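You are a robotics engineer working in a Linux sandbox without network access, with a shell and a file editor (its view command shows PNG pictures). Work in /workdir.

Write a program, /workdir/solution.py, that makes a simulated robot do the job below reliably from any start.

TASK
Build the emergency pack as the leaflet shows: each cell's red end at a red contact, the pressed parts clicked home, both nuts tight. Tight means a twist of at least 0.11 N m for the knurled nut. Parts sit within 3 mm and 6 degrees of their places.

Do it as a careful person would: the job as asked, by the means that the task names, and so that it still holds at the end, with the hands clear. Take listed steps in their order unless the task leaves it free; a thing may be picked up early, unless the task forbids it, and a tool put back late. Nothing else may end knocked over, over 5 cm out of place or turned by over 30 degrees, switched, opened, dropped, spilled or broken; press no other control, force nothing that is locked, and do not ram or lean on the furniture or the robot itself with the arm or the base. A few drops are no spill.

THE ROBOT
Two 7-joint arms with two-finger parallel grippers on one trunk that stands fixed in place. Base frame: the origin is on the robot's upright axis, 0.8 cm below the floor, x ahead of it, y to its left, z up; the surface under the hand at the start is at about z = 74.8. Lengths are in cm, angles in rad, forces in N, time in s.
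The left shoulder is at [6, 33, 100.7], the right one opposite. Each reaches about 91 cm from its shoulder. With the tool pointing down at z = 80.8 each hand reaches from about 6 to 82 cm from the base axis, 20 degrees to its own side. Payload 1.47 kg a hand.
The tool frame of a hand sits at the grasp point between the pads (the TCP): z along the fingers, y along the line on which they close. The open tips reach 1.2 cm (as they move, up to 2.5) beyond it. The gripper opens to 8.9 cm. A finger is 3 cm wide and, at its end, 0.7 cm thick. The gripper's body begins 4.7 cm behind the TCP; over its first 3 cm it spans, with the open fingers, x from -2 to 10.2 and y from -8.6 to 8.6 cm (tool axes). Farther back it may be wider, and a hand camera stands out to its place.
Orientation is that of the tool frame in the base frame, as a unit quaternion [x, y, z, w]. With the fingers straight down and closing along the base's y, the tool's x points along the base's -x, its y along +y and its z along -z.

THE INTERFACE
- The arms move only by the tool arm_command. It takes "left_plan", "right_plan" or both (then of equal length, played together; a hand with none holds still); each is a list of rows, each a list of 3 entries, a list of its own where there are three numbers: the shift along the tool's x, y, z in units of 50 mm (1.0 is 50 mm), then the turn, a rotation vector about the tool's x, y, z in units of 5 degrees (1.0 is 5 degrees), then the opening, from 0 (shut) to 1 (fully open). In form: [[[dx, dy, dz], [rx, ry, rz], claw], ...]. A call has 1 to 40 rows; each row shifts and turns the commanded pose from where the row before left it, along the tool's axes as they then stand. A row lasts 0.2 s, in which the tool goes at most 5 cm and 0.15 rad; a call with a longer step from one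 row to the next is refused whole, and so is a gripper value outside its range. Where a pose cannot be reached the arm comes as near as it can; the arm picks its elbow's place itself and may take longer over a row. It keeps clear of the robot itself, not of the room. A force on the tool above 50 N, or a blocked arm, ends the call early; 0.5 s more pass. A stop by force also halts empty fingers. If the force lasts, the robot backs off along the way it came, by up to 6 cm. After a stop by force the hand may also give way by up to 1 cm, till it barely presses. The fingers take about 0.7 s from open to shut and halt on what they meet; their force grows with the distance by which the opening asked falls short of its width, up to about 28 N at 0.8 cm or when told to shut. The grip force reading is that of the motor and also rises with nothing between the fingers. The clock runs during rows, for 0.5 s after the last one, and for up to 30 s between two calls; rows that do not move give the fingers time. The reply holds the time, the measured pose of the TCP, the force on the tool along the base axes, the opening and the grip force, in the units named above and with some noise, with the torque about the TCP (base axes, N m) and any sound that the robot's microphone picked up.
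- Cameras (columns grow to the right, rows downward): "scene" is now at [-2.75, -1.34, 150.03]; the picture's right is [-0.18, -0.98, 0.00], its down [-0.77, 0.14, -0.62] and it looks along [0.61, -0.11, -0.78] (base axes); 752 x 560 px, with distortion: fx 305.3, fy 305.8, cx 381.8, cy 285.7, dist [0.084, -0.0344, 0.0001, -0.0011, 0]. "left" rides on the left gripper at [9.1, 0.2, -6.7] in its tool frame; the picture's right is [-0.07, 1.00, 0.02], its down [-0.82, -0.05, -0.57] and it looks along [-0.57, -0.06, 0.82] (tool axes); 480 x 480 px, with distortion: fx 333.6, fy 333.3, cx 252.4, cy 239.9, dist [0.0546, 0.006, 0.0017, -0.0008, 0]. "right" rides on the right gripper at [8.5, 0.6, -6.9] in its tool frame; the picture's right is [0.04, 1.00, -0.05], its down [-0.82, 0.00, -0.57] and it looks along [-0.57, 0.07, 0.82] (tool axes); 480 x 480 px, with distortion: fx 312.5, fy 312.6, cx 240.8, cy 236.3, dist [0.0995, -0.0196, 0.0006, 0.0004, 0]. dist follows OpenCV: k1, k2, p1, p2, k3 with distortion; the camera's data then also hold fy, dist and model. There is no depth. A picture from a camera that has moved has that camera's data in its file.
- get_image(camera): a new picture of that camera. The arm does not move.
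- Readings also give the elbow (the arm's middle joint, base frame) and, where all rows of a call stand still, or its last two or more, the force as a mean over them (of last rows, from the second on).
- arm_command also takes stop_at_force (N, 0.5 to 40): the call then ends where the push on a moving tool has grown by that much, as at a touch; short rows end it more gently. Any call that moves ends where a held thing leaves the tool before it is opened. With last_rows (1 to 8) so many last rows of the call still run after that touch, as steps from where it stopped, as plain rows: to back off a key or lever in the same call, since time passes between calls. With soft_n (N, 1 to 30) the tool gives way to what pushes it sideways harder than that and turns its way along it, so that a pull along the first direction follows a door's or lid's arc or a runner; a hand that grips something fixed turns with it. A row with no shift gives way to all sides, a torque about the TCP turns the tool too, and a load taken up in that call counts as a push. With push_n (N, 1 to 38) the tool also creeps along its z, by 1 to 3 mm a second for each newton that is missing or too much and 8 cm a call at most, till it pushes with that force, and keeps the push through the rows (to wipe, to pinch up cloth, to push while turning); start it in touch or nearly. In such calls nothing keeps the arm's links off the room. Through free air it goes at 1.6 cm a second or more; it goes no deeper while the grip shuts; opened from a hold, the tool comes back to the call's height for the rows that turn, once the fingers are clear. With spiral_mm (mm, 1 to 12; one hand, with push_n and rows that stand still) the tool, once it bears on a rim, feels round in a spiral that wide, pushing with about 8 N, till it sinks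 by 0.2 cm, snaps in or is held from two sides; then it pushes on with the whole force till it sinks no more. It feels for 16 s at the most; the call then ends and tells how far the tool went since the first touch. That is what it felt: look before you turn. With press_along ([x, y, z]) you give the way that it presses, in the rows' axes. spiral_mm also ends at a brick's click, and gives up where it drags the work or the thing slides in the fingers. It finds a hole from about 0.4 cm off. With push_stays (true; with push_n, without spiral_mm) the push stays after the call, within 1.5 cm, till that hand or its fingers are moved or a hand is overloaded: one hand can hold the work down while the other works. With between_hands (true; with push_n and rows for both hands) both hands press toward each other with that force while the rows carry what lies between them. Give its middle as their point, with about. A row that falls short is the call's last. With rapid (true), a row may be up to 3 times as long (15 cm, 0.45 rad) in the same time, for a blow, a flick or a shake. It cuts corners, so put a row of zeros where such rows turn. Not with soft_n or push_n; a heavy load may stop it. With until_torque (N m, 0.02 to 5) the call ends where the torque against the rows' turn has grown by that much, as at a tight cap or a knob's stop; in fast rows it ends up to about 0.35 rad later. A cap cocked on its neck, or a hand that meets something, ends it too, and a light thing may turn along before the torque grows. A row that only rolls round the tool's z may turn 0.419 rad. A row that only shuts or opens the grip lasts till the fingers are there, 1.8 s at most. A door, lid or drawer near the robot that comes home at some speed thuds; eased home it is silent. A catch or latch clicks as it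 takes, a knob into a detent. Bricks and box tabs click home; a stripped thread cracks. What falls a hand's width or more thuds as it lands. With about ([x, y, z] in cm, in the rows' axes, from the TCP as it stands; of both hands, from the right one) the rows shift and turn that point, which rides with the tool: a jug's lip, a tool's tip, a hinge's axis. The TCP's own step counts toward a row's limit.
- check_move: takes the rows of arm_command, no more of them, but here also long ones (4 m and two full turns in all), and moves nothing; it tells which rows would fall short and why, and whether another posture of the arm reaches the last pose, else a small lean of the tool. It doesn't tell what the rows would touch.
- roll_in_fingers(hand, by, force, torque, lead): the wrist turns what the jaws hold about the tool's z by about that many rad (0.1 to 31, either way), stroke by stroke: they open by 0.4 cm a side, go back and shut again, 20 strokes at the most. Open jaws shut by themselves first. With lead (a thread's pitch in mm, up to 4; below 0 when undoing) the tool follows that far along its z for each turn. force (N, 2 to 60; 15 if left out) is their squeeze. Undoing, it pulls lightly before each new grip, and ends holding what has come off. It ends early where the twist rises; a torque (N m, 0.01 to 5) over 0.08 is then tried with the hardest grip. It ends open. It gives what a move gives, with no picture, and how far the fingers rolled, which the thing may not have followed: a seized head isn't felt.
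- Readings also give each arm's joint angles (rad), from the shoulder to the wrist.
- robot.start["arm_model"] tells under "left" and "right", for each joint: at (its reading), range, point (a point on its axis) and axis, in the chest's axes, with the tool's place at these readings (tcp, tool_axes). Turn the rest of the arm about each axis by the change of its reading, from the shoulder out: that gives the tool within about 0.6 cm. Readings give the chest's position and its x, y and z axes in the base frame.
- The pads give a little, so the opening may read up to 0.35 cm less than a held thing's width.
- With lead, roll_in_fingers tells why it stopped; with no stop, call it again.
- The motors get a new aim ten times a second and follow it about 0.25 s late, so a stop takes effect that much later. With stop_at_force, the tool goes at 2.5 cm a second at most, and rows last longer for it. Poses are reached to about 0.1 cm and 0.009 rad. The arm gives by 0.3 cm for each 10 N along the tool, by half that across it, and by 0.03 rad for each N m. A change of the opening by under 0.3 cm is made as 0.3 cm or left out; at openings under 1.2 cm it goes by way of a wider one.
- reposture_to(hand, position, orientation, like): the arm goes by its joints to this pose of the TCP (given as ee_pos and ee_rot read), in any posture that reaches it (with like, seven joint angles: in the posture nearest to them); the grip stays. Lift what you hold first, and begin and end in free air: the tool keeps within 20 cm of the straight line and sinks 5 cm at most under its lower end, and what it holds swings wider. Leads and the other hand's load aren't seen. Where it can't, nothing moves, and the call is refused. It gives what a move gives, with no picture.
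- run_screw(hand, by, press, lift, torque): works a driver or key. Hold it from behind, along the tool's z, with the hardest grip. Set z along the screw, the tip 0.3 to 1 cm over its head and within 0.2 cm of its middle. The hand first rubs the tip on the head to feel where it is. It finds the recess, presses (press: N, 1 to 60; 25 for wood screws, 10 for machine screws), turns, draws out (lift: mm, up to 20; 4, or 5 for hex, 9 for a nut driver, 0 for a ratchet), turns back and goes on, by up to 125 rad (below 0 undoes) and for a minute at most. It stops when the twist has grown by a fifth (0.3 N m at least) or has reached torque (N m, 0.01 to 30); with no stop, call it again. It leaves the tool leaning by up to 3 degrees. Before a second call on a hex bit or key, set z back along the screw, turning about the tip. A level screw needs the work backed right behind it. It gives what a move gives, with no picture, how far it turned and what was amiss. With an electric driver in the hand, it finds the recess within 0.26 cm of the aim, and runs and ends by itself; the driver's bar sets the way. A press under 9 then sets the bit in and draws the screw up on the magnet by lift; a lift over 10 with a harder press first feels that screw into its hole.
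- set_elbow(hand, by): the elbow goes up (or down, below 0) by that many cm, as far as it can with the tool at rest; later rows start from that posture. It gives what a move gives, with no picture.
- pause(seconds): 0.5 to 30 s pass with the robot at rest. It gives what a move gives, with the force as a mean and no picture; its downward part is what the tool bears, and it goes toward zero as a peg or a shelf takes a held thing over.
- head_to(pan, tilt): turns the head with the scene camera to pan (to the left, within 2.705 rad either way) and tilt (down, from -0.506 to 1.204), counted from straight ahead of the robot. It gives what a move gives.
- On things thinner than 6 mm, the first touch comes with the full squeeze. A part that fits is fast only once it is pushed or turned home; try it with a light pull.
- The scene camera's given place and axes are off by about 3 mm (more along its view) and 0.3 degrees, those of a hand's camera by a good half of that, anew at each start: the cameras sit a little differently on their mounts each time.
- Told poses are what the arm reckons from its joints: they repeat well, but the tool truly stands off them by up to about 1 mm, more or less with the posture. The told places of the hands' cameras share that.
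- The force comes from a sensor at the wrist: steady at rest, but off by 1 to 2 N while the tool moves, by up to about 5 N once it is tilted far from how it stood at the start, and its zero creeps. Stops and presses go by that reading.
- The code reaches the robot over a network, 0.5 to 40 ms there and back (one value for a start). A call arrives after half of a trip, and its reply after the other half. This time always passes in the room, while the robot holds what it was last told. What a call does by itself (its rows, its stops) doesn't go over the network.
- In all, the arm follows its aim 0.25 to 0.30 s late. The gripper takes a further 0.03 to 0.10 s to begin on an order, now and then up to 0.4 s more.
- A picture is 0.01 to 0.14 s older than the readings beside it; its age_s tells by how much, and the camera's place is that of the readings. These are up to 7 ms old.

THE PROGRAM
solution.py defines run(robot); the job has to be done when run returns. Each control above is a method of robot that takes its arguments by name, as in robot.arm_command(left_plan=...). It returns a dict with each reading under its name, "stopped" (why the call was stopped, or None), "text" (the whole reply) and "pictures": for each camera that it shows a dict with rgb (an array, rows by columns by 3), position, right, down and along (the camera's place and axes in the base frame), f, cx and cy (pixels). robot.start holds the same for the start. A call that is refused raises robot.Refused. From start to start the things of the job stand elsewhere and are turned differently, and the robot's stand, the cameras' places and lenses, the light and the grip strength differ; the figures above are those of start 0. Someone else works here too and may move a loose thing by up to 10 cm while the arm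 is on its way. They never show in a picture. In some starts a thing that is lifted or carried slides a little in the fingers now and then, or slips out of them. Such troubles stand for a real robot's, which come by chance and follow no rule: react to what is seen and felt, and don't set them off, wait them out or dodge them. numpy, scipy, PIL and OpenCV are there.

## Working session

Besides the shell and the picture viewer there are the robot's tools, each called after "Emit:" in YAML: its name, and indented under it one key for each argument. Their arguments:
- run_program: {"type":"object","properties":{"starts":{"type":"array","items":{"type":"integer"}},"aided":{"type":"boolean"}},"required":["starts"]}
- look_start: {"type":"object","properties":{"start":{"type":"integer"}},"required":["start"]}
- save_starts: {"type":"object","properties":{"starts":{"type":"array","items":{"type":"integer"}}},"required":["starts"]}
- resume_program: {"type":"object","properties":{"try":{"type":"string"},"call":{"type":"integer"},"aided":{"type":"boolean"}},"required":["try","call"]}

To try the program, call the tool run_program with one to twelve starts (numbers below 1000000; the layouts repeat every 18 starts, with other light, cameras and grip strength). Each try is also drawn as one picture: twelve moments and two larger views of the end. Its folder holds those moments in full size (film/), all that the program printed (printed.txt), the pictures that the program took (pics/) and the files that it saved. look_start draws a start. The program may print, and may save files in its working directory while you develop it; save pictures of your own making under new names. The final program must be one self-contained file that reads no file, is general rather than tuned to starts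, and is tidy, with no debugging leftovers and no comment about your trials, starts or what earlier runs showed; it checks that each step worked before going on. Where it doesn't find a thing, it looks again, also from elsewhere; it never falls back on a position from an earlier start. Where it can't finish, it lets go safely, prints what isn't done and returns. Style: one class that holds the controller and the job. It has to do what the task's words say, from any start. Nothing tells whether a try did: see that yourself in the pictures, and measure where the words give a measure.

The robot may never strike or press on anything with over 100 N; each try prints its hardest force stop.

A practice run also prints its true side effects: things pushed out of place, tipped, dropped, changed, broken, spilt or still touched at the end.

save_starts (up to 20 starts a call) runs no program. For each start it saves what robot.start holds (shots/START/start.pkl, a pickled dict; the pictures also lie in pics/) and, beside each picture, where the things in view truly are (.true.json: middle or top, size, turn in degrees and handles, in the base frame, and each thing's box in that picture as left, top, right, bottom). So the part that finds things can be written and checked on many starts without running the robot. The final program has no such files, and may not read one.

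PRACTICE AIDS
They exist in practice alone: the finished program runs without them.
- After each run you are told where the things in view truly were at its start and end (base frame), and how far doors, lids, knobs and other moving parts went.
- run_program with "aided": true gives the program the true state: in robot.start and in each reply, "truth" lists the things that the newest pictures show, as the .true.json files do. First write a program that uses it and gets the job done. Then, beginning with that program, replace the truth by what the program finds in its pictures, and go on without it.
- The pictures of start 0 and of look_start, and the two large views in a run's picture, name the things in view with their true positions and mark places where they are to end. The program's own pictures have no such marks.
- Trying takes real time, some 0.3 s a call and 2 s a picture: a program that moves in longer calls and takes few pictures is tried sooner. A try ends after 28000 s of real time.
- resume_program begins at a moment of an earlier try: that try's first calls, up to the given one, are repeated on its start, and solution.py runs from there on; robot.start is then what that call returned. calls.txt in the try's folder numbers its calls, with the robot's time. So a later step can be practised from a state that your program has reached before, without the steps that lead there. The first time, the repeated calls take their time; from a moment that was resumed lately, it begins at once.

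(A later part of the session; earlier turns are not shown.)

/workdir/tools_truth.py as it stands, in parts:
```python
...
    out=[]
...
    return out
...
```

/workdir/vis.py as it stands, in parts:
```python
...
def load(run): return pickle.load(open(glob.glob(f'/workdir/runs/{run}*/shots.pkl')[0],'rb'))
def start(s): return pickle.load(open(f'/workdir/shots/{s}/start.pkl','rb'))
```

View /workdir/v/a.png

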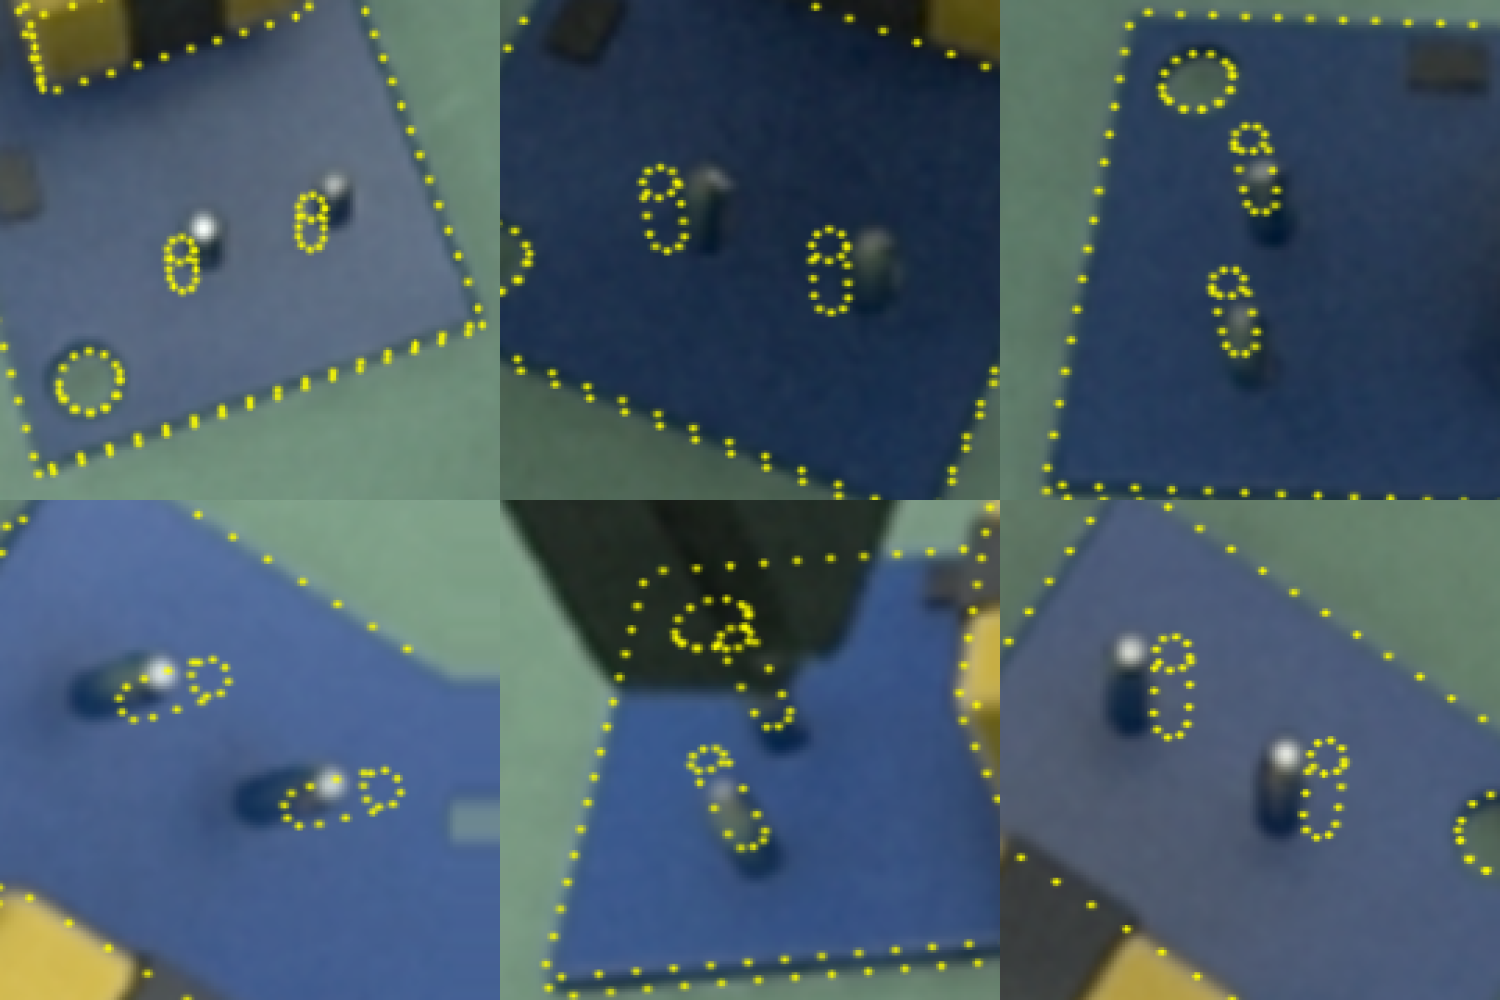

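```bash
cd /workdir && ls && cat dev/base0.py
```

```text
cam.py
dev
fing.py
meas.py
mont.py
pics
runs
shots
solution.py
start0
tools_truth.py
v
vis.py
import numpy as np, cv2, pickle, time
from scipy.spatial.transform import Rotation as Rot
DOWN=np.diag([-1.,1,-1])
def rz(a): return Rot.from_rotvec([0,0,a]).as_matrix()
def ry(a): return Rot.from_rotvec([0,a,0]).as_matrix()
def rx(a): return Rot.from_rotvec([a,0,0]).as_matrix()
def down(yaw=0,lean=0): return rz(yaw)@ry(-lean)@DOWN
rad=np.radians
class B:
    def __init__(s,robot):
        s.r=robot; s.last=robot.start; s.claw={h:min(1,robot.start[h+'_gripper_width']/8.88) for h in('left','right')}; s.n=0; s.shots=[]
    def pose(s,h): return np.array(s.last[h+'_ee_pos'],float),Rot.from_quat(s.last[h+'_ee_rot']).as_matrix()
    def rows(s,h,p,R,claw=None,step=4.5,turn=0.14,frm=None):
        p0,R0=frm or s.pose(h)
        if claw is None: claw=s.claw[h]
        rv=Rot.from_matrix(R0.T@R).as_rotvec(); d=np.asarray(p,float)-p0
        n=int(max(1,np.ceil(np.linalg.norm(d)/step),np.ceil(np.linalg.norm(rv)/turn)))
        out=[];Rc=R0
        for i in range(n):
            out.append([(Rc.T@d/n/5).tolist(),(rv/n/rad(5)).tolist(),float(claw)]); Rc=Rc@Rot.from_rotvec(rv/n).as_matrix()
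        return out
    def cmd(s,h,rows,**k):
        s.last=s.r.arm_command(**{h+'_plan':rows},**k); s.claw[h]=rows[-1][2]; return s.last
    def move(s,h,p,R=None,claw=None,step=4.5,**k):
        if R is None: R=s.pose(h)[1]
        rows=s.rows(h,p,R,claw,step)
        for i in range(0,len(rows),40):
            r=s.cmd(h,rows[i:i+40],**k)
            if r['stopped']: print('STOP',r['stopped']); break
        q,Q=s.pose(h)
        print('move',h,np.round(p,2),'err',np.round(q-p,2),np.round(np.degrees(Rot.from_matrix(Q@R.T).as_rotvec()),2),'t',r['t'])
        return r
    def grip(s,h,w,n=1):
        return s.cmd(h,[[[0,0,0],[0,0,0],float(np.clip(w/8.9,0,1))]]*n)
    def pic(s,c,name=None):
        r=s.r.get_image(camera=c); s.last={**s.last,**r}; p=r['pictures'][c]
        s.shots.append(dict(name=name,cam=c,pic=p,read={k:v for k,v in r.items() if k!='pictures'}))
        return p
    def save(s): pickle.dump(s.shots,open('shots.pkl','wb'))
    def camtool(s,h):
        st=s.r.start; p=st['pictures'][h]; R=Rot.from_quat(st[h+'_ee_rot']).as_matrix()
        return R.T@(np.array(p['position'])-st[h+'_ee_pos']),R.T@np.array(p['along'])
    def look(s,h,P,dist,R,name=None):
        c,a=s.camtool(h); s.move(h,np.array(P)-R@(a*dist+c),R); return s.pic(h,name)
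def rotvec(v):
    a=np.linalg.norm(v)
    if a<1e-12: return np.eye(3)
    x,y,z=np.asarray(v)/a; K=np.array([[0,-z,y],[z,0,-x],[-y,x,0]])
    return np.eye(3)+np.sin(a)*K+(1-np.cos(a))*K@K
def logrot(R): return cv2.Rodrigues(np.ascontiguousarray(R))[0].ravel()
class Kin:
    def __init__(s,st,h):
        m=st['arm_model'][h]; C=np.array(st['chest axes']).T; o=np.array(st['chest position'])
        s.q0=np.array(m['at']); s.rng=np.array(m['range']); s.P=np.array(m['point'])@C.T+o; A=np.array(m['axis'])@C.T; s.A=A/np.linalg.norm(A,axis=1)[:,None]
        s.tcp=C@m['tcp']+o; u,_,v=np.linalg.svd(C@np.array(m['tool_axes']).T); s.R=u@v; s.side=1 if h=='left' else -1
    def fk(s,q):
        R=np.eye(3);t=np.zeros(3);P=[];A=[]
        for p,a,d in zip(s.P,s.A,q-s.q0):
            P.append(R@p+t);A.append(R@a); Q=rotvec(a*d); t=t+R@(p-Q@p); R=R@Q
        return R@s.tcp+t,R@s.R,np.array(P),np.array(A)
    def ik(s,p,R,j3=0.,seed=None):
        d=p-s.P[0]; az=np.arctan2(d[1],d[0])
        if seed is None:
            q=np.array([az*s.A[0,2],0.5,j3,1.8,0,1.3,0]); Rq=s.fk(q)
            q[6]=np.arctan2(np.cross(Rq[1][:,0],R[:,0])@Rq[3][6],Rq[1][:,0]@R[:,0])
        else: q=np.array(seed,float)
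        fr=[0,1,3,4,5,6]
        for i in range(60):
            t,Q,P,A=s.fk(q); e=np.r_[p-t,30*logrot(R@Q.T)]; n=np.linalg.norm(e)
            if n<0.01: break
            J=np.c_[np.cross(A,t-P),30*A].T[:,fr]
            dq=np.linalg.solve(J.T@J+(0.5+n)*np.eye(6),J.T@e); q[fr]+=dq*min(1,0.5/np.abs(dq).max()); q[3]=min(q[3],2.72)
        q[6]=(q[6]+np.pi)%(2*np.pi)-np.pi
        return q,n
```

```bash
cd /workdir && cat vis.py && cat fing.py && cat meas.py && cat mont.py && cat tools_truth.py
```

```text
import numpy as np, cv2, pickle, glob
from types import SimpleNamespace as NS
from scipy.spatial.transform import Rotation as Rot
from mont import mont
rad=np.radians
def rotation(v): return cv2.Rodrigues(np.asarray(v,float))[0]
def frame(p=(0,0,0),R=None):
    T=np.eye(4); T[:3,3]=p
    if R is not None: T[:3,:3]=R
    return T
def turn(ax,deg): return frame(R=rotation(np.eye(3)['xyz'.index(ax)]*rad(deg)))
def shift(x=0,y=0,z=0): return frame((x,y,z))
def carry(T,P): return np.asarray(P,float)@T[:3,:3].T+T[:3,3]
inv=np.linalg.inv
def box(x0,x1,y0,y1,z0,z1):
    xy=[(x0,y0),(x1,y0),(x1,y1),(x0,y1)]
    return np.array([[(x,y,z) for x,y in xy] for z in (z0,z1)],float)
def rod(x,y,r,z0,z1,r1=None,n=32):
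    a=np.arange(n)*2*np.pi/n
    return np.array([np.c_[x+q*np.cos(a),y+q*np.sin(a),0*a+z] for q,z in ((r,z0),(r1 or r,z1))])
def build(solids,gap=0.2):
    planes=[];first=[];rows=[]
    for k,(lo,hi) in enumerate(solids):
        n=len(lo); mid=(lo.mean(0)+hi.mean(0))/2; nx=np.roll(lo,-1,0)
        cap=np.cross(lo[1]-lo[0],lo[2]-lo[1])
        N=np.r_[np.cross(nx-lo,hi-lo),[cap,cap]]; N/=np.linalg.norm(N,axis=1)[:,None]
        on=np.r_[lo,[lo[0],hi[0]]]; N*=np.sign(((on-mid)*N).sum(1))[:,None]
        first.append(sum(map(len,planes))); planes.append(np.c_[N,-(N*on).sum(1)])
        for i in range(n):
            j=(i+1)%n
            for a,b,f,g,sharp in ((lo[i],lo[j],i,n,1),(hi[i],hi[j],i,n+1,1),(lo[j],hi[j],i,j,n<8)):
                L=np.linalg.norm(b-a); m=max(1,int(L/gap))
                for t in (np.arange(m)+.5)/m: rows.append(np.r_[a+t*(b-a),(b-a)/m,N[f],N[g],sharp,k])
    r=np.array(rows)
    return NS(solids=solids,planes=np.concatenate(planes),first=first,P=r[:,:3],D=r[:,3:6],A=r[:,6:9],B=r[:,9:12],sharp=r[:,12]>0,own=r[:,13].astype(int))
def hidden(m,P,eye,grow=-0.005):
    a=P@m.planes[:,:3].T+m.planes[:,3]-grow; b=m.planes[:,:3]@eye+m.planes[:,3]-grow
    t=a/(a-b+1e-12)
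    enter=np.maximum.reduceat(np.where(a>0,np.where(b>0,2,t),0),m.first,axis=1)
    leave=np.minimum.reduceat(np.where((a<=0)&(b>0),t,1),m.first,axis=1)
    return (enter<leave).any(1)
def tipdepth(w): return 2.5-5.5+np.sqrt(5.5**2-((w-1.9)/2)**2)
def view(p,read=None,h=None):
    u,_,v=np.linalg.svd(np.array([p['right'],p['down'],p['along']],float).T)
    V=NS(rgb=p['rgb'],img=cv2.GaussianBlur(p['rgb'].astype(np.float32),(0,0),0.6),T=frame(p['position'],u@v),f=np.array([p['f'],p['fy']]),c=np.array([p['cx'],p['cy']]),dist=np.array(p['dist'],float),hand=h)
    V.T0=V.T.copy()
    if read and h+'_ee_pos' in read: V.tool=frame(read[h+'_ee_pos'],Rot.from_quat(read[h+'_ee_rot']).as_matrix()); V.w=read[h+'_gripper_width']
    return V
def project(V,P):
    q=(np.asarray(P,float)-V.T[:3,3])@V.T[:3,:3]; n=np.clip(q[...,:2]/np.maximum(q[...,2:],0.1),-1.2,1.2); x,y=n[...,0],n[...,1]; r=x*x+y*y
    k1,k2,p1,p2,k3=V.dist; s=1+r*(k1+r*(k2+r*k3))
    return np.stack([x*s+2*p1*x*y+p2*(r+2*x*x),y*s+p1*(r+2*y*y)+2*p2*x*y],-1)*V.f+V.c
def ray(V,uv):
    K=np.array([[V.f[0],0,V.c[0]],[0,V.f[1],V.c[1]],[0,0,1]])
    n=cv2.undistortPoints(np.asarray(uv,float).reshape(-1,1,2),K,V.dist).reshape(-1,2); return np.c_[n,np.ones(len(n))]@V.T[:3,:3].T
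def at(V,uv,z):
    r=ray(V,uv); return V.T[:3,3]+r*((z-V.T[2,3])/r[:,2:])
def sample(img,uv):
    uv=uv.astype(np.float32); return cv2.remap(img,uv[...,0],uv[...,1],cv2.INTER_LINEAR,borderMode=cv2.BORDER_REPLICATE)
def visible(m,T,V):
    eye=carry(inv(T),V.T[:3,3]); d=eye-m.P; a=(d*m.A).sum(1)>0; b=(d*m.B).sum(1)>0
    i=np.flatnonzero((a!=b)|(a&m.sharp)); i=i[~hidden(m,m.P[i],eye)]
    uv=project(V,carry(T,m.P[i])); return i[((uv>4)&(uv<475)).all(1)]
def search(V,P,D,reach):
    uv=project(V,P); t=project(V,P+D/2)-project(V,P-D/2); L=np.linalg.norm(t,axis=1)+1e-9; n=t[:,::-1]*[1,-1]/L[:,None]
    s=np.arange(-reach-1,reach+1.1,0.5); g=uv[:,None]+s[:,None]*n[:,None]
    pr=sum(sample(V.img,g+k*t[:,None]/3) for k in (-1,0,1))/3
    e=np.linalg.norm(pr[:,2:]-pr[:,:-2],axis=2); lo,c,hi=e[:,:-2],e[:,1:-1],e[:,2:]; s=s[2:-2]
    sc=np.where((c>=lo)&(c>hi),np.sqrt(c)/(1+(s/reach*1.2)**2),0); k=sc.argmax(1); i=np.arange(len(P))
    off=s[k]+0.25*(hi-lo)[i,k]/np.maximum((2*c-lo-hi)[i,k],1e-3)*(sc[i,k]>0); st=c[i,k]*(sc[i,k]>0)
    G=np.stack([((project(V,P+d*0.01)-uv)*n).sum(1)/0.01 for d in np.eye(3)],1)
    return NS(uv=uv,n=n,off=off,st=st,L=L,G=G,w=np.minimum(L,6)/6*np.clip((st-2)/6,0,1))
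def overlay(V,items,sc=3,crop=None):
    im=cv2.resize((255*(V.rgb[:,:,::-1]/255)**0.75).astype(np.uint8),None,fx=sc,fy=sc,interpolation=cv2.INTER_CUBIC)
    for m,T in items:
        i=visible(m,T,V)
        for u in project(V,carry(T,m.P[i])): cv2.circle(im,tuple(np.round(((u+.5)*sc-.5)*16).astype(int)),12,(0,255,255),-1,cv2.LINE_AA,4)
    return im
def load(run): return pickle.load(open(glob.glob(f'/workdir/runs/{run}*/shots.pkl')[0],'rb'))
def start(s): return pickle.load(open(f'/workdir/shots/{s}/start.pkl','rb'))
from vis import *
def lines(w,p):
    y0,z0,x0,e1,x2,y2=p; a=w/2; t=tipdepth(w); P=[];D=[];K=[]
    for k,(A,B,n) in enumerate((((-1.1,y0,-z0),(1.1,y0,-z0),12),((-x0,y0,-3.2),(-x0,y0,-0.5),16),((1.58+e1,0.37,e1-.09),(1.58+e1,0.63,e1-.09),5),((x2,y2,-1.2),(x2,y2,-0.4),8))):
        A,B=np.array(A)+[0,a,t],np.array(B)+[0,a,t]
        for s in (1,-1):
            for u in (np.arange(n)+.5)/n: P.append((A+u*(B-A))*[1,s,1]); D.append((B-A)/n*[1,s,1]); K.append(k*2+(s<0))
    return np.array(P),np.array(D),np.array(K)
def apply(V,x): V.T=V.T0@frame(x[:3],rotation(x[3:]))
SIG=np.r_[[0.17]*3,[rad(0.17)]*3]
def unify(Vs):
    M=np.mean([inv(V.tool)@V.T0 for V in Vs if hasattr(V,'tool')],0); u,_,v=np.linalg.svd(M[:3,:3]); M[:3,:3]=u@v
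    for V in Vs: V.tool=V.T0@inv(M)
    return M
def camfit(Vs,p,x=None):
    if x is None:
        V=Vs[0]; P,D,K=lines(V.w,p); W=carry(V.tool,P); best=[]
        g=np.log(V.img.mean(2)+10); g=cv2.GaussianBlur(g,(0,0),1.5); gx=cv2.Sobel(g,-1,1,0); gy=cv2.Sobel(g,-1,0,1); apply(V,np.zeros(6))
        m=search(V,W,D@V.tool[:3,:3].T,3)
        gr=np.stack(np.meshgrid(*[np.arange(-.6,.61,.06)]*3),-1).reshape(-1,3)
        uv=project(V,W[None]-(gr@V.T[:3,:3].T)[:,None]); e=np.abs(sample(gx,uv)*m.n[:,0]+sample(gy,uv)*m.n[:,1]).sum(1)
        x=np.r_[gr[e.argmax()],0,0,0]
    for reach in (4,3,2,2):
        H=np.diag(1/SIG**2); b=-x/SIG**2; out=[]
        for V in Vs:
            apply(V,x); P,D,K=lines(V.w,p); W=carry(V.tool,P); m=search(V,W,D@V.tool[:3,:3].T,reach)
            w=m.w*((m.uv>4)&(m.uv<475)).all(1)/(1+(m.off/(reach/4))**2)/0.2**2
            J=-np.c_[m.G@V.T[:3,:3],np.cross(W-V.T[:3,3],m.G)@V.T[:3,:3]]
            Jp=np.stack([(((lines(V.w,p+d*1e-3)[0]-P)@V.tool[:3,:3].T)*m.G).sum(1)/1e-3 for d in np.eye(6)],1)
            H+=J.T@(J*w[:,None]); b+=J.T@(w*m.off); out.append((J,Jp,w,m.off,K))
        x=x+np.linalg.solve(H,b)
    for V in Vs: apply(V,x)
    return x,H,b,out
if __name__=='__main__':
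    cams=[]
    for s in range(36):
        d=start(s); S=load(f'007_start{s}/../007_start{s}/.././007_start{s}'[:0]+f'007_start{s}') if False else (pickle.load(open(f'runs/007_start{s}/shots.pkl','rb')) if s<12 else [])
        for h in('left','right'):
            Vs=[view(x['pic'],x['read'],h) for x in S if x['cam']==h and x['name'].endswith('66')]+[view(d['pictures'][h],d,h)]
            if s==1 and h=='right': Vs+=[view(x['pic'],x['read'],h) for x in load('006')[2:7]]
            unify(Vs); cams.append(NS(s=s,h=h,Vs=Vs,x=None))
    p0=np.array([0.0,0.05,1.5,0.0,1.6,0.75]); p=np.array([.02,.12,1.53,-.08,1.53,.725])
    for it in range(6):
        Hp=np.eye(6)/0.1**2; bp=(p0-p)/0.1**2; R=[]
        for c in cams:
            c.x,H,b,out=camfit(c.Vs,p,c.x if it>1 else None); J,Jp,w,off,K=[np.concatenate(a) for a in zip(*out)]
            C=Jp.T@(J*w[:,None]); Hp+=Jp.T@(Jp*w[:,None])-C@inv(H)@C.T; bp+=Jp.T@(w*off)-C@inv(H)@b
            c.r=np.sqrt((w*off**2).sum()/w.sum()); R.append([(w*off)[K==k].sum()/(w[K==k].sum()+1e-9) for k in range(8)])
        p=p+np.linalg.solve(Hp,bp); print(p.round(3),np.sqrt(np.diag(inv(Hp))).round(3),np.mean(R,0).round(2),np.std(R,0).round(2))
    X=np.array([c.x for c in cams]); X[:,3:]=np.degrees(X[:,3:]); print(X.mean(0).round(3),X.std(0).round(3),np.abs(X).max(0).round(2)); print(np.round([c.r for c in cams],2)); print(X[2:4])
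from fing import *
FP=np.array([0.008,0.17,1.463,-0.089,1.579,0.705])
def views(run,s):
    d=start(s); S=load(run); Vs=[view(x['pic'],x['read'],x['cam']) for x in S]; cal={}
    for V,x in zip(Vs,S): V.name=x['name']; V.w=getattr(V,'w',8.87); V.truth=x['read'].get('truth')
    for h in('left','right'):
        V0=view(d['pictures'][h],d,h); mine=[V for V in Vs if V.hand==h]
        ex=[view(x['pic'],x['read'],h) for x in pickle.load(open(f'/workdir/runs/007_start{s}/shots.pkl','rb')) if x['cam']==h] if s<12 else []
        unify([V0]+mine+ex); x=camfit([V0]+ex[2:3],FP)[0]; cal[h]=x
        for V in mine: apply(V,x); V.x=x
    return Vs
def gripper(w):
    t=tipdepth(w); a=w/2
    link=np.array([box(-1.6,1.6,a,a+1.6,t-4,0)[0],box(-1.6,1.6,min(a,1),a+5.4,t-7.2,0)[0]])
    s=[box(-1.55,1.55,a,a+0.72,t-4,t-0.05),box(-0.9,0.9,a+.7,a+1.4,t-4,t-0.7),link]
    return build(s+[x*[1,-1,1] for x in s],5)
def fit(make,p,T,Vs,free=(0,1,2,5),sig=0.3,reaches=(8,6,4,3,2,2),loud=False):
    p=np.array(p,float); p0=p.copy(); free=list(free)
    for reach in reaches:
        m=build(make(p)); H=np.diag(np.r_[[1.]*len(free),np.ones(len(p))/np.square(sig)]); b=np.r_[[0.]*len(free),(p0-p)/np.square(sig)]; rs=[]
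        base=np.concatenate([s.reshape(-1,3) for s in m.solids]); 
        dP=[]
        for d in np.eye(len(p)):
            for e in (1e-5,-1e-5):
                m2=build(make(p+d*e))
                if len(m2.P)==len(m.P) and np.abs(m2.P-m.P).max()<1e-3: dP.append((m2.P-m.P)/e); break
            else: dP.append(0*m.P)
        for V in Vs:
            i=visible(m,T,V); W=carry(T,m.P[i]); k=~hidden(gripper(V.w),carry(inv(V.tool),W),carry(inv(V.tool),V.T[:3,3]),0.15); i=i[k]; W=W[k]
            if not len(i): continue
            e=search(V,W,m.D[i]@T[:3,:3].T,reach); w=e.w/(1+(e.off/(reach/4))**2)**2/0.3**2
            J=np.c_[e.G,np.cross(W-T[:3,3],e.G)][:,free]
            for d in dP: J=np.c_[J,((d[i]@T[:3,:3].T)*e.G).sum(1)]
            H+=J.T@(J*w[:,None]); b+=J.T@(w*e.off); rs.append((round(float(np.sqrt((w*e.off**2).sum()/w.sum())),2),round(float((e.w*(np.abs(e.off)<.7)).sum()/e.w.sum()),2)))
        x=np.linalg.solve(H,b); t=np.zeros(6); t[free]=x[:len(free)]; p=p+x[len(free):]
        T=frame(T[:3,3]+t[:3],rotation(t[3:])@T[:3,:3])
    if loud: print(rs)
    return p,T
def desc(T): return f"{T[:3,3].round(2)} yaw {np.degrees(np.arctan2(T[1,0],T[0,0])):.2f}"
def cbox(a,b,z0,z1,x=0,y=0): return box(x-a/2,x+a/2,y-b/2,y+b/2,z0,z1)
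def crop(V,items,P,w,size=400):
    u=project(V,P); im=overlay(V,items); return cv2.resize(cv2.getRectSubPix(im,(6*w,6*w),tuple(u*3)),(size,size),interpolation=cv2.INTER_AREA)[::-1,::-1]
import sys,pickle,cv2,numpy as np
def mont(ims,cols,path,scale=1):
    h=max(i.shape[0] for i in ims); w=max(i.shape[1] for i in ims)
    ims=[cv2.copyMakeBorder(i,0,h-i.shape[0],0,w-i.shape[1],0) for i in ims]
    while len(ims)%cols: ims.append(np.zeros_like(ims[0]))
    m=np.vstack([np.hstack(ims[i:i+cols]) for i in range(0,len(ims),cols)])
    if scale!=1: m=cv2.resize(m,None,fx=scale,fy=scale,interpolation=cv2.INTER_CUBIC if scale>1 else cv2.INTER_AREA)
    cv2.imwrite(path,m)
if __name__=='__main__':
    import glob
    S=pickle.load(open(glob.glob(f'/workdir/runs/{sys.argv[1]}*/shots.pkl')[0],'rb'))
    idx=eval(sys.argv[2]); cols=int(sys.argv[3]); sc=float(sys.argv[4])
    ims=[]
    for i in idx:
        im=S[i]['pic']['rgb'][:,:,::-1]
        if S[i]['cam']!='scene': im=im[::-1,::-1]
        im=im.copy(); cv2.putText(im,f"{i} {S[i]['name']}",(5,470),0,0.5,(0,255,255),1); ims.append(im)
    mont(ims,cols,'/workdir/v/'+(sys.argv[5] if len(sys.argv)>5 else 'a')+'.png',sc)
import json,sys
def things(s):
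    out=[]
    for c in ('scene','left','right'):
        for t in json.load(open(f'/workdir/shots/{s}/pics/000_{c}.true.json'))['things']:
            if not any(t['name']==o['name'] and t['centre']==o['centre'] for o in out): out.append(t)
    return out
if __name__=='__main__':
  for s in range(18):
    print('--',s)
    for t in sorted(things(s),key=lambda t:t['name']):
        print('  ',t['name'][:8].ljust(8),t['centre'],t['size'] if s<2 else '',t['yaw'],t['tilt'],t['foot_top_z'],{k:v for k,v in t.items() if k not in ('name','centre','size','yaw','tilt','foot_top_z','box')} or '')
```

```bash
cd /workdir && python3 - <<'E'
from tools_truth import things
for t in things(7): print(t)
import pickle
d=pickle.load(open('shots/7/start.pkl','rb'))
print({k:v for k,v in d.items() if k not in('pictures','text','arm_model')})
print(d['arm_model'])
print({k:v for k,v in d['pictures']['left'].items() if k!='rgb'})
E
cat dev/e5.py; ls runs runs/008_start5 v
```

```text
{'name': 'end cover', 'centre': [56.3, 33.6, 76.0], 'size': [4.4, 4.6, 2.4], 'yaw': -51.0, 'tilt': 0, 'foot_top_z': [74.8, 77.2], 'box': [274, 302, 295, 323]}
{'name': 'end cover', 'centre': [62.8, -36.3, 76.0], 'size': [4.4, 4.6, 2.4], 'yaw': -118.0, 'tilt': 0, 'foot_top_z': [74.8, 77.2]}
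{'name': 'charger board', 'centre': [73.2, -29.6, 75.6], 'size': [5.8, 3.4, 1.7], 'yaw': 33.0, 'tilt': 0, 'foot_top_z': [74.8, 76.5]}
{'name': 'plug-in fuse', 'centre': [42.2, -31.0, 75.3], 'size': [1.0, 2.0, 1.5], 'yaw': -62.0, 'tilt': 90, 'foot_top_z': [74.8, 75.8], 'box': [507, 373, 518, 383]}
{'name': 'battery cell', 'centre': [53.2, 20.6, 75.7], 'size': [6.5, 1.8, 1.8], 'yaw': 46.0, 'tilt': 0, 'foot_top_z': [74.8, 76.6], 'box': [316, 316, 333, 334]}
{'name': 'battery cell', 'centre': [68.5, 32.9, 76.2], 'size': [6.5, 1.8, 1.8], 'yaw': 92.0, 'tilt': 0, 'foot_top_z': [75.3, 77.1]}
{'name': 'mains terminal', 'centre': [73.6, -17.8, 75.6], 'size': [1.3, 2.7, 1.5], 'yaw': -1.0, 'tilt': 0, 'foot_top_z': [74.8, 76.3], 'box': [448, 283, 457, 289]}
{'name': 'lamp terminal', 'centre': [43.1, 16.9, 75.6], 'size': [1.3, 1.9, 1.5], 'yaw': 117.0, 'tilt': 0, 'foot_top_z': [74.8, 76.3], 'box': [327, 351, 334, 362]}
{'name': 'long hood', 'centre': [70.4, 9.0, 76.7], 'size': [23.2, 4.6, 3.7], 'yaw': 93.0, 'tilt': 0, 'foot_top_z': [74.8, 78.5], 'box': [334, 276, 407, 295]}
{'name': 'test button', 'centre': [43.9, -15.5, 75.4], 'size': [1.6, 1.6, 1.2], 'yaw': 167.0, 'tilt': 0, 'foot_top_z': [74.8, 76.0], 'box': [448, 362, 455, 369]}
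{'name': 'knurled nut', 'centre': [69.5, 24.2, 75.9], 'size': [2.3, 2.2, 2.2], 'yaw': -125.0, 'tilt': 0, 'foot_top_z': [74.8, 77.0]}
{'name': 'knurled nut', 'centre': [71.4, -9.6, 75.9], 'size': [2.3, 2.2, 2.2], 'yaw': 55.0, 'tilt': 0, 'foot_top_z': [74.8, 77.0], 'box': [424, 284, 432, 292]}
{'name': 'pack chassis', 'centre': [60.6, -2.0, 77.4], 'size': [32.2, 4.6, 4.0], 'yaw': -88.0, 'tilt': 0, 'foot_top_z': [75.4, 79.4], 'box': [349, 301, 458, 321]}
{'stopped': None, 't': 0.0, 'left_ee_pos': [43.18, 16.65, 101.37], 'left_ee_rot': [0.0, 1.0, 0.0, 0.0], 'left_wrist_force': [0.0, 0.0, 0.0], 'left_moment': [0.0, 0.0, 0.0], 'left_gripper_width': 8.88, 'left_finger_force': 0.1, 'left_joint angles': [0.89, -0.265, -0.428, 2.155, -0.115, 1.23, -2.627], 'left_elbow': [5.8, 36.7, 130.18], 'right_ee_pos': [41.99, -19.45, 101.28], 'right_ee_rot': [0.001, 1.0, 0.0, 0.0], 'right_wrist_force': [0.0, 0.0, 0.0], 'right_moment': [0.0, 0.0, 0.0], 'right_gripper_width': 8.88, 'right_finger_force': 0.0, 'right_joint angles': [1.148, -0.414, -0.675, 2.218, -0.265, 1.264, -2.543], 'right_elbow': [5.7, -41.69, 129.2], 'chest position': [0.01, -0.01, 100.71], 'chest axes': [[1.0, -0.0001, 0.0], [0.0001, 1.0, 0.0], [0.0, 0.0, 1.0]], 'head pan, tilt': [0.105, 0.773]}
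{'left': {'at': [0.89047, -0.26442, -0.4283, 2.15478, -0.11554, 1.23133, -2.62759], 'range': [[-3.05433, 3.05433], [-2.02458, 2.05949], [-3.05433, 3.05433], [-0.05236, 3.15905], [-3.05433, 3.05433], [-1.65806, 3.10669], [-3.05433, 3.05433]], 'point': [[6.0, 33.0, 0.0], [6.0, 33.0, 0.0], [1.18, 38.95, 28.28], [5.78, 36.74, 29.53], [36.57, 20.38, 25.35], [36.57, 20.38, 25.35], [43.18, 16.65, 15.65]], 'axis': [[0.0, 0.0, -1.0], [0.7774, 0.6291, 0.0], [0.1644, -0.2032, -0.9652], [0.4549, 0.8839, -0.1086], [-0.8208, 0.4635, 0.3338], [0.4917, 0.8708, 0.0], [0.0007, -0.0004, 1.0]], 'slides': [False, False, False, False, False, False, False], 'tcp': [43.17, 16.66, 0.67], 'tool_axes': [[-1.0, 0.0, 0.0007], [0.0, 1.0, 0.0004], [-0.0007, 0.0004, -1.0]]}, 'right': {'at': [1.14843, -0.41294, -0.67614, 2.21762, -0.26581, 1.26397, -2.54364], 'range': [[-3.05433, 3.05433], [-2.02458, 2.05949], [-3.05433, 3.05433], [-0.05236, 3.15905], [-3.05433, 3.05433], [-1.65806, 3.10669], [-3.05433, 3.05433]], 'point': [[6.0, -33.0, 0.0], [6.0, -33.0, 0.0], [1.18, -43.73, 26.84], [5.71, -41.65, 28.48], [35.73, -23.72, 25.26], [35.73, -23.72, 25.26], [42.01, -19.44, 15.56]], 'axis': [[0.0, 0.0, 1.0], [-0.9121, 0.4099, 0.0], [-0.1645, -0.3661, 0.9159], [-0.4765, 0.8425, 0.2512], [0.7883, 0.5359, -0.3022], [-0.562, 0.8271, 0.0008], [-0.0006, 0.0005, -1.0]], 'slides': [False, False, False, False, False, False, False], 'tcp': [42.0, -19.43, 0.58], 'tool_axes': [[-1.0, 0.0011, 0.0006], [0.0011, 1.0, 0.0005], [-0.0006, 0.0005, -1.0]]}}
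{'position': array([ 34.67,  17.04, 108.36]), 'right': array([-0.0622,  0.9964, -0.0573]), 'down': array([0.8849, 0.0816, 0.4584]), 'along': array([ 0.4616, -0.0222, -0.8869]), 'f': 360.9, 'cx': 240.4, 'cy': 238.3, 'fy': 361.2, 'dist': array([ 0.0324, -0.0135,  0.0001, -0.0016,  0.    ]), 'model': 'radial', 'age_s': 0.032}
def run(robot):
    b=B(robot); K={h:Kin(robot.start,h) for h in('left','right')}
    def go(h,p,R,j3=0):
        q,n=K[h].ik(np.array(p,float),R,j3)
        try: b.last=robot.reposture_to(hand=h,position=list(map(float,p)),orientation=Rot.from_matrix(R).as_quat().tolist(),like=q.tolist())
        except robot.Refused as e: print('refused',h,p,e)
        if b.last['stopped']: print(b.last['stopped'])
    def look(h,P,d,R,n):
        c,a=b.camtool(h); p=np.array(P)-R@(a*d+c)+R[:,0]*-1.5
        b.cmd(h,b.rows(h,b.pose(h)[0]*[1,1,0]+[0,0,92],b.pose(h)[1])); go(h,[p[0],p[1],92],R); b.cmd(h,b.rows(h,p,R)+[[[0,0,0],[0,0,0],1]]*3)
        b.pic(h,n); b.shots[-1]['read']=dict(b.last,pictures=None)
    go('right',[50,-30,100],down(rad(-60))); go('left',[50,38,100],down(rad(60)))
    C=np.array([62.2,-4.4,76.3]); ax=rz(rad(-95))[:,0]
    top=ry(rad(-33))@down(rad(175))
    for u in (-12,-5,1): look('left',C+ax*u,19,top,f'ch{u}')
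    for u,y in ((-12,85),(-4,85),(-11,-95),(-3,-95),(-9,175)): look('left',C+ax*u,20,down(rad(y)),f'ch{u}')
    for R in (top,down(rad(46)),down(rad(136)),down(rad(226)),down(rad(300))): look('left',[46.9,16.3,75.2],16,R,'board')
    for R in (top,down(rad(38)),down(rad(128)),down(rad(218))): look('left',[54.4,24.7,75.5],17,R,'cell')
    look('left',[69.7,1.2,77.5],26,top,'hood');look('left',[69.7,1.2,77.5],22,down(rad(-92)),'hood');look('left',[69.7,8,77.5],22,down(rad(88)),'hood');look('left',[69.7,5,77.5],24,down(rad(10)),'hood')
    b.move('left',b.pose('left')[0]+[-5,5,5]); go('left',[50,38,100],down(rad(60)))
    for u in (12,5,-1): look('right',C+ax*u,19,top,f'ch{u}')
    for u,y in ((11,85),(3,85),(12,-95),(4,-95),(9,175)): look('right',C+ax*u,20,down(rad(y)),f'ch{u}')
    for R in (top,down(rad(-95)),down(rad(85)),down(rad(175))): look('right',[48.4,-21.6,76.5],17,R,'cover')
    b.save()
runs:
002_start1
003_start1
005_start1
006_start1
007_start0
007_start1
007_start10
007_start11
007_start2
007_start3
007_start4
007_start5
007_start6
007_start7
007_start8
007_start9
008_start5

runs/008_start5:
calls.txt
film
film.png
pics
printed.txt
shots.pkl
solution.py

v:
a.png
b.png
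m0.jpg
m1.jpg
m2.jpg
```

View /workdir/shots/7/pics/000_scene.png

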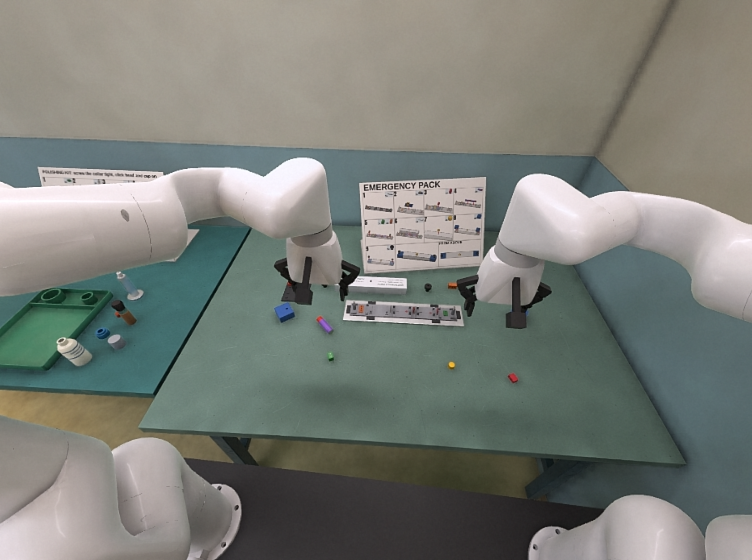

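```bash
cd /workdir && python3 - <<'E'
import pickle
for r in ('008_start5','005_start1'):
    S=pickle.load(open(f'runs/{r}/shots.pkl','rb'))
    print(r,[(i,s['name']) for i,s in enumerate(S)])
E
python3 mont.py 008 "[0,1,2,21,22,23]" 3 1.2
```

```text
008_start5 [(0, 'ch-12'), (1, 'ch-5'), (2, 'ch1'), (3, 'ch-12'), (4, 'ch-4'), (5, 'ch-11'), (6, 'ch-3'), (7, 'ch-9'), (8, 'board'), (9, 'board'), (10, 'board'), (11, 'board'), (12, 'board'), (13, 'cell'), (14, 'cell'), (15, 'cell'), (16, 'cell'), (17, 'hood'), (18, 'hood'), (19, 'hood'), (20, 'hood'), (21, 'ch12'), (22, 'ch5'), (23, 'ch-1'), (24, 'ch11'), (25, 'ch3'), (26, 'ch12'), (27, 'ch4'), (28, 'ch9'), (29, 'cover'), (30, 'cover'), (31, 'cover'), (32, 'cover')]
005_start1 [(0, 'leaf_0.15_0.75'), (1, 'leaf_0.38_0.75'), (2, 'leaf_0.62_0.75'), (3, 'leaf_0.38_0.48'), (4, 'leaf_0.15_0.48'), (5, 'leaf'), (6, 'board-70'), (7, 'board0'), (8, 'board70'), (9, 'fuse-70'), (10, 'fuse0'), (11, 'fuse70'), (12, 'cell-70'), (13, 'cell0'), (14, 'cell70'), (15, 'cover-40'), (16, 'cover0'), (17, 'cover60'), (18, 'nut-40'), (19, 'nut0'), (20, 'nut60'), (21, 'button-40'), (22, 'button0'), (23, 'button60'), (24, 'mains-40'), (25, 'mains0'), (26, 'mains60'), (27, 'lamp-40'), (28, 'lamp0'), (29, 'lamp60')]
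```

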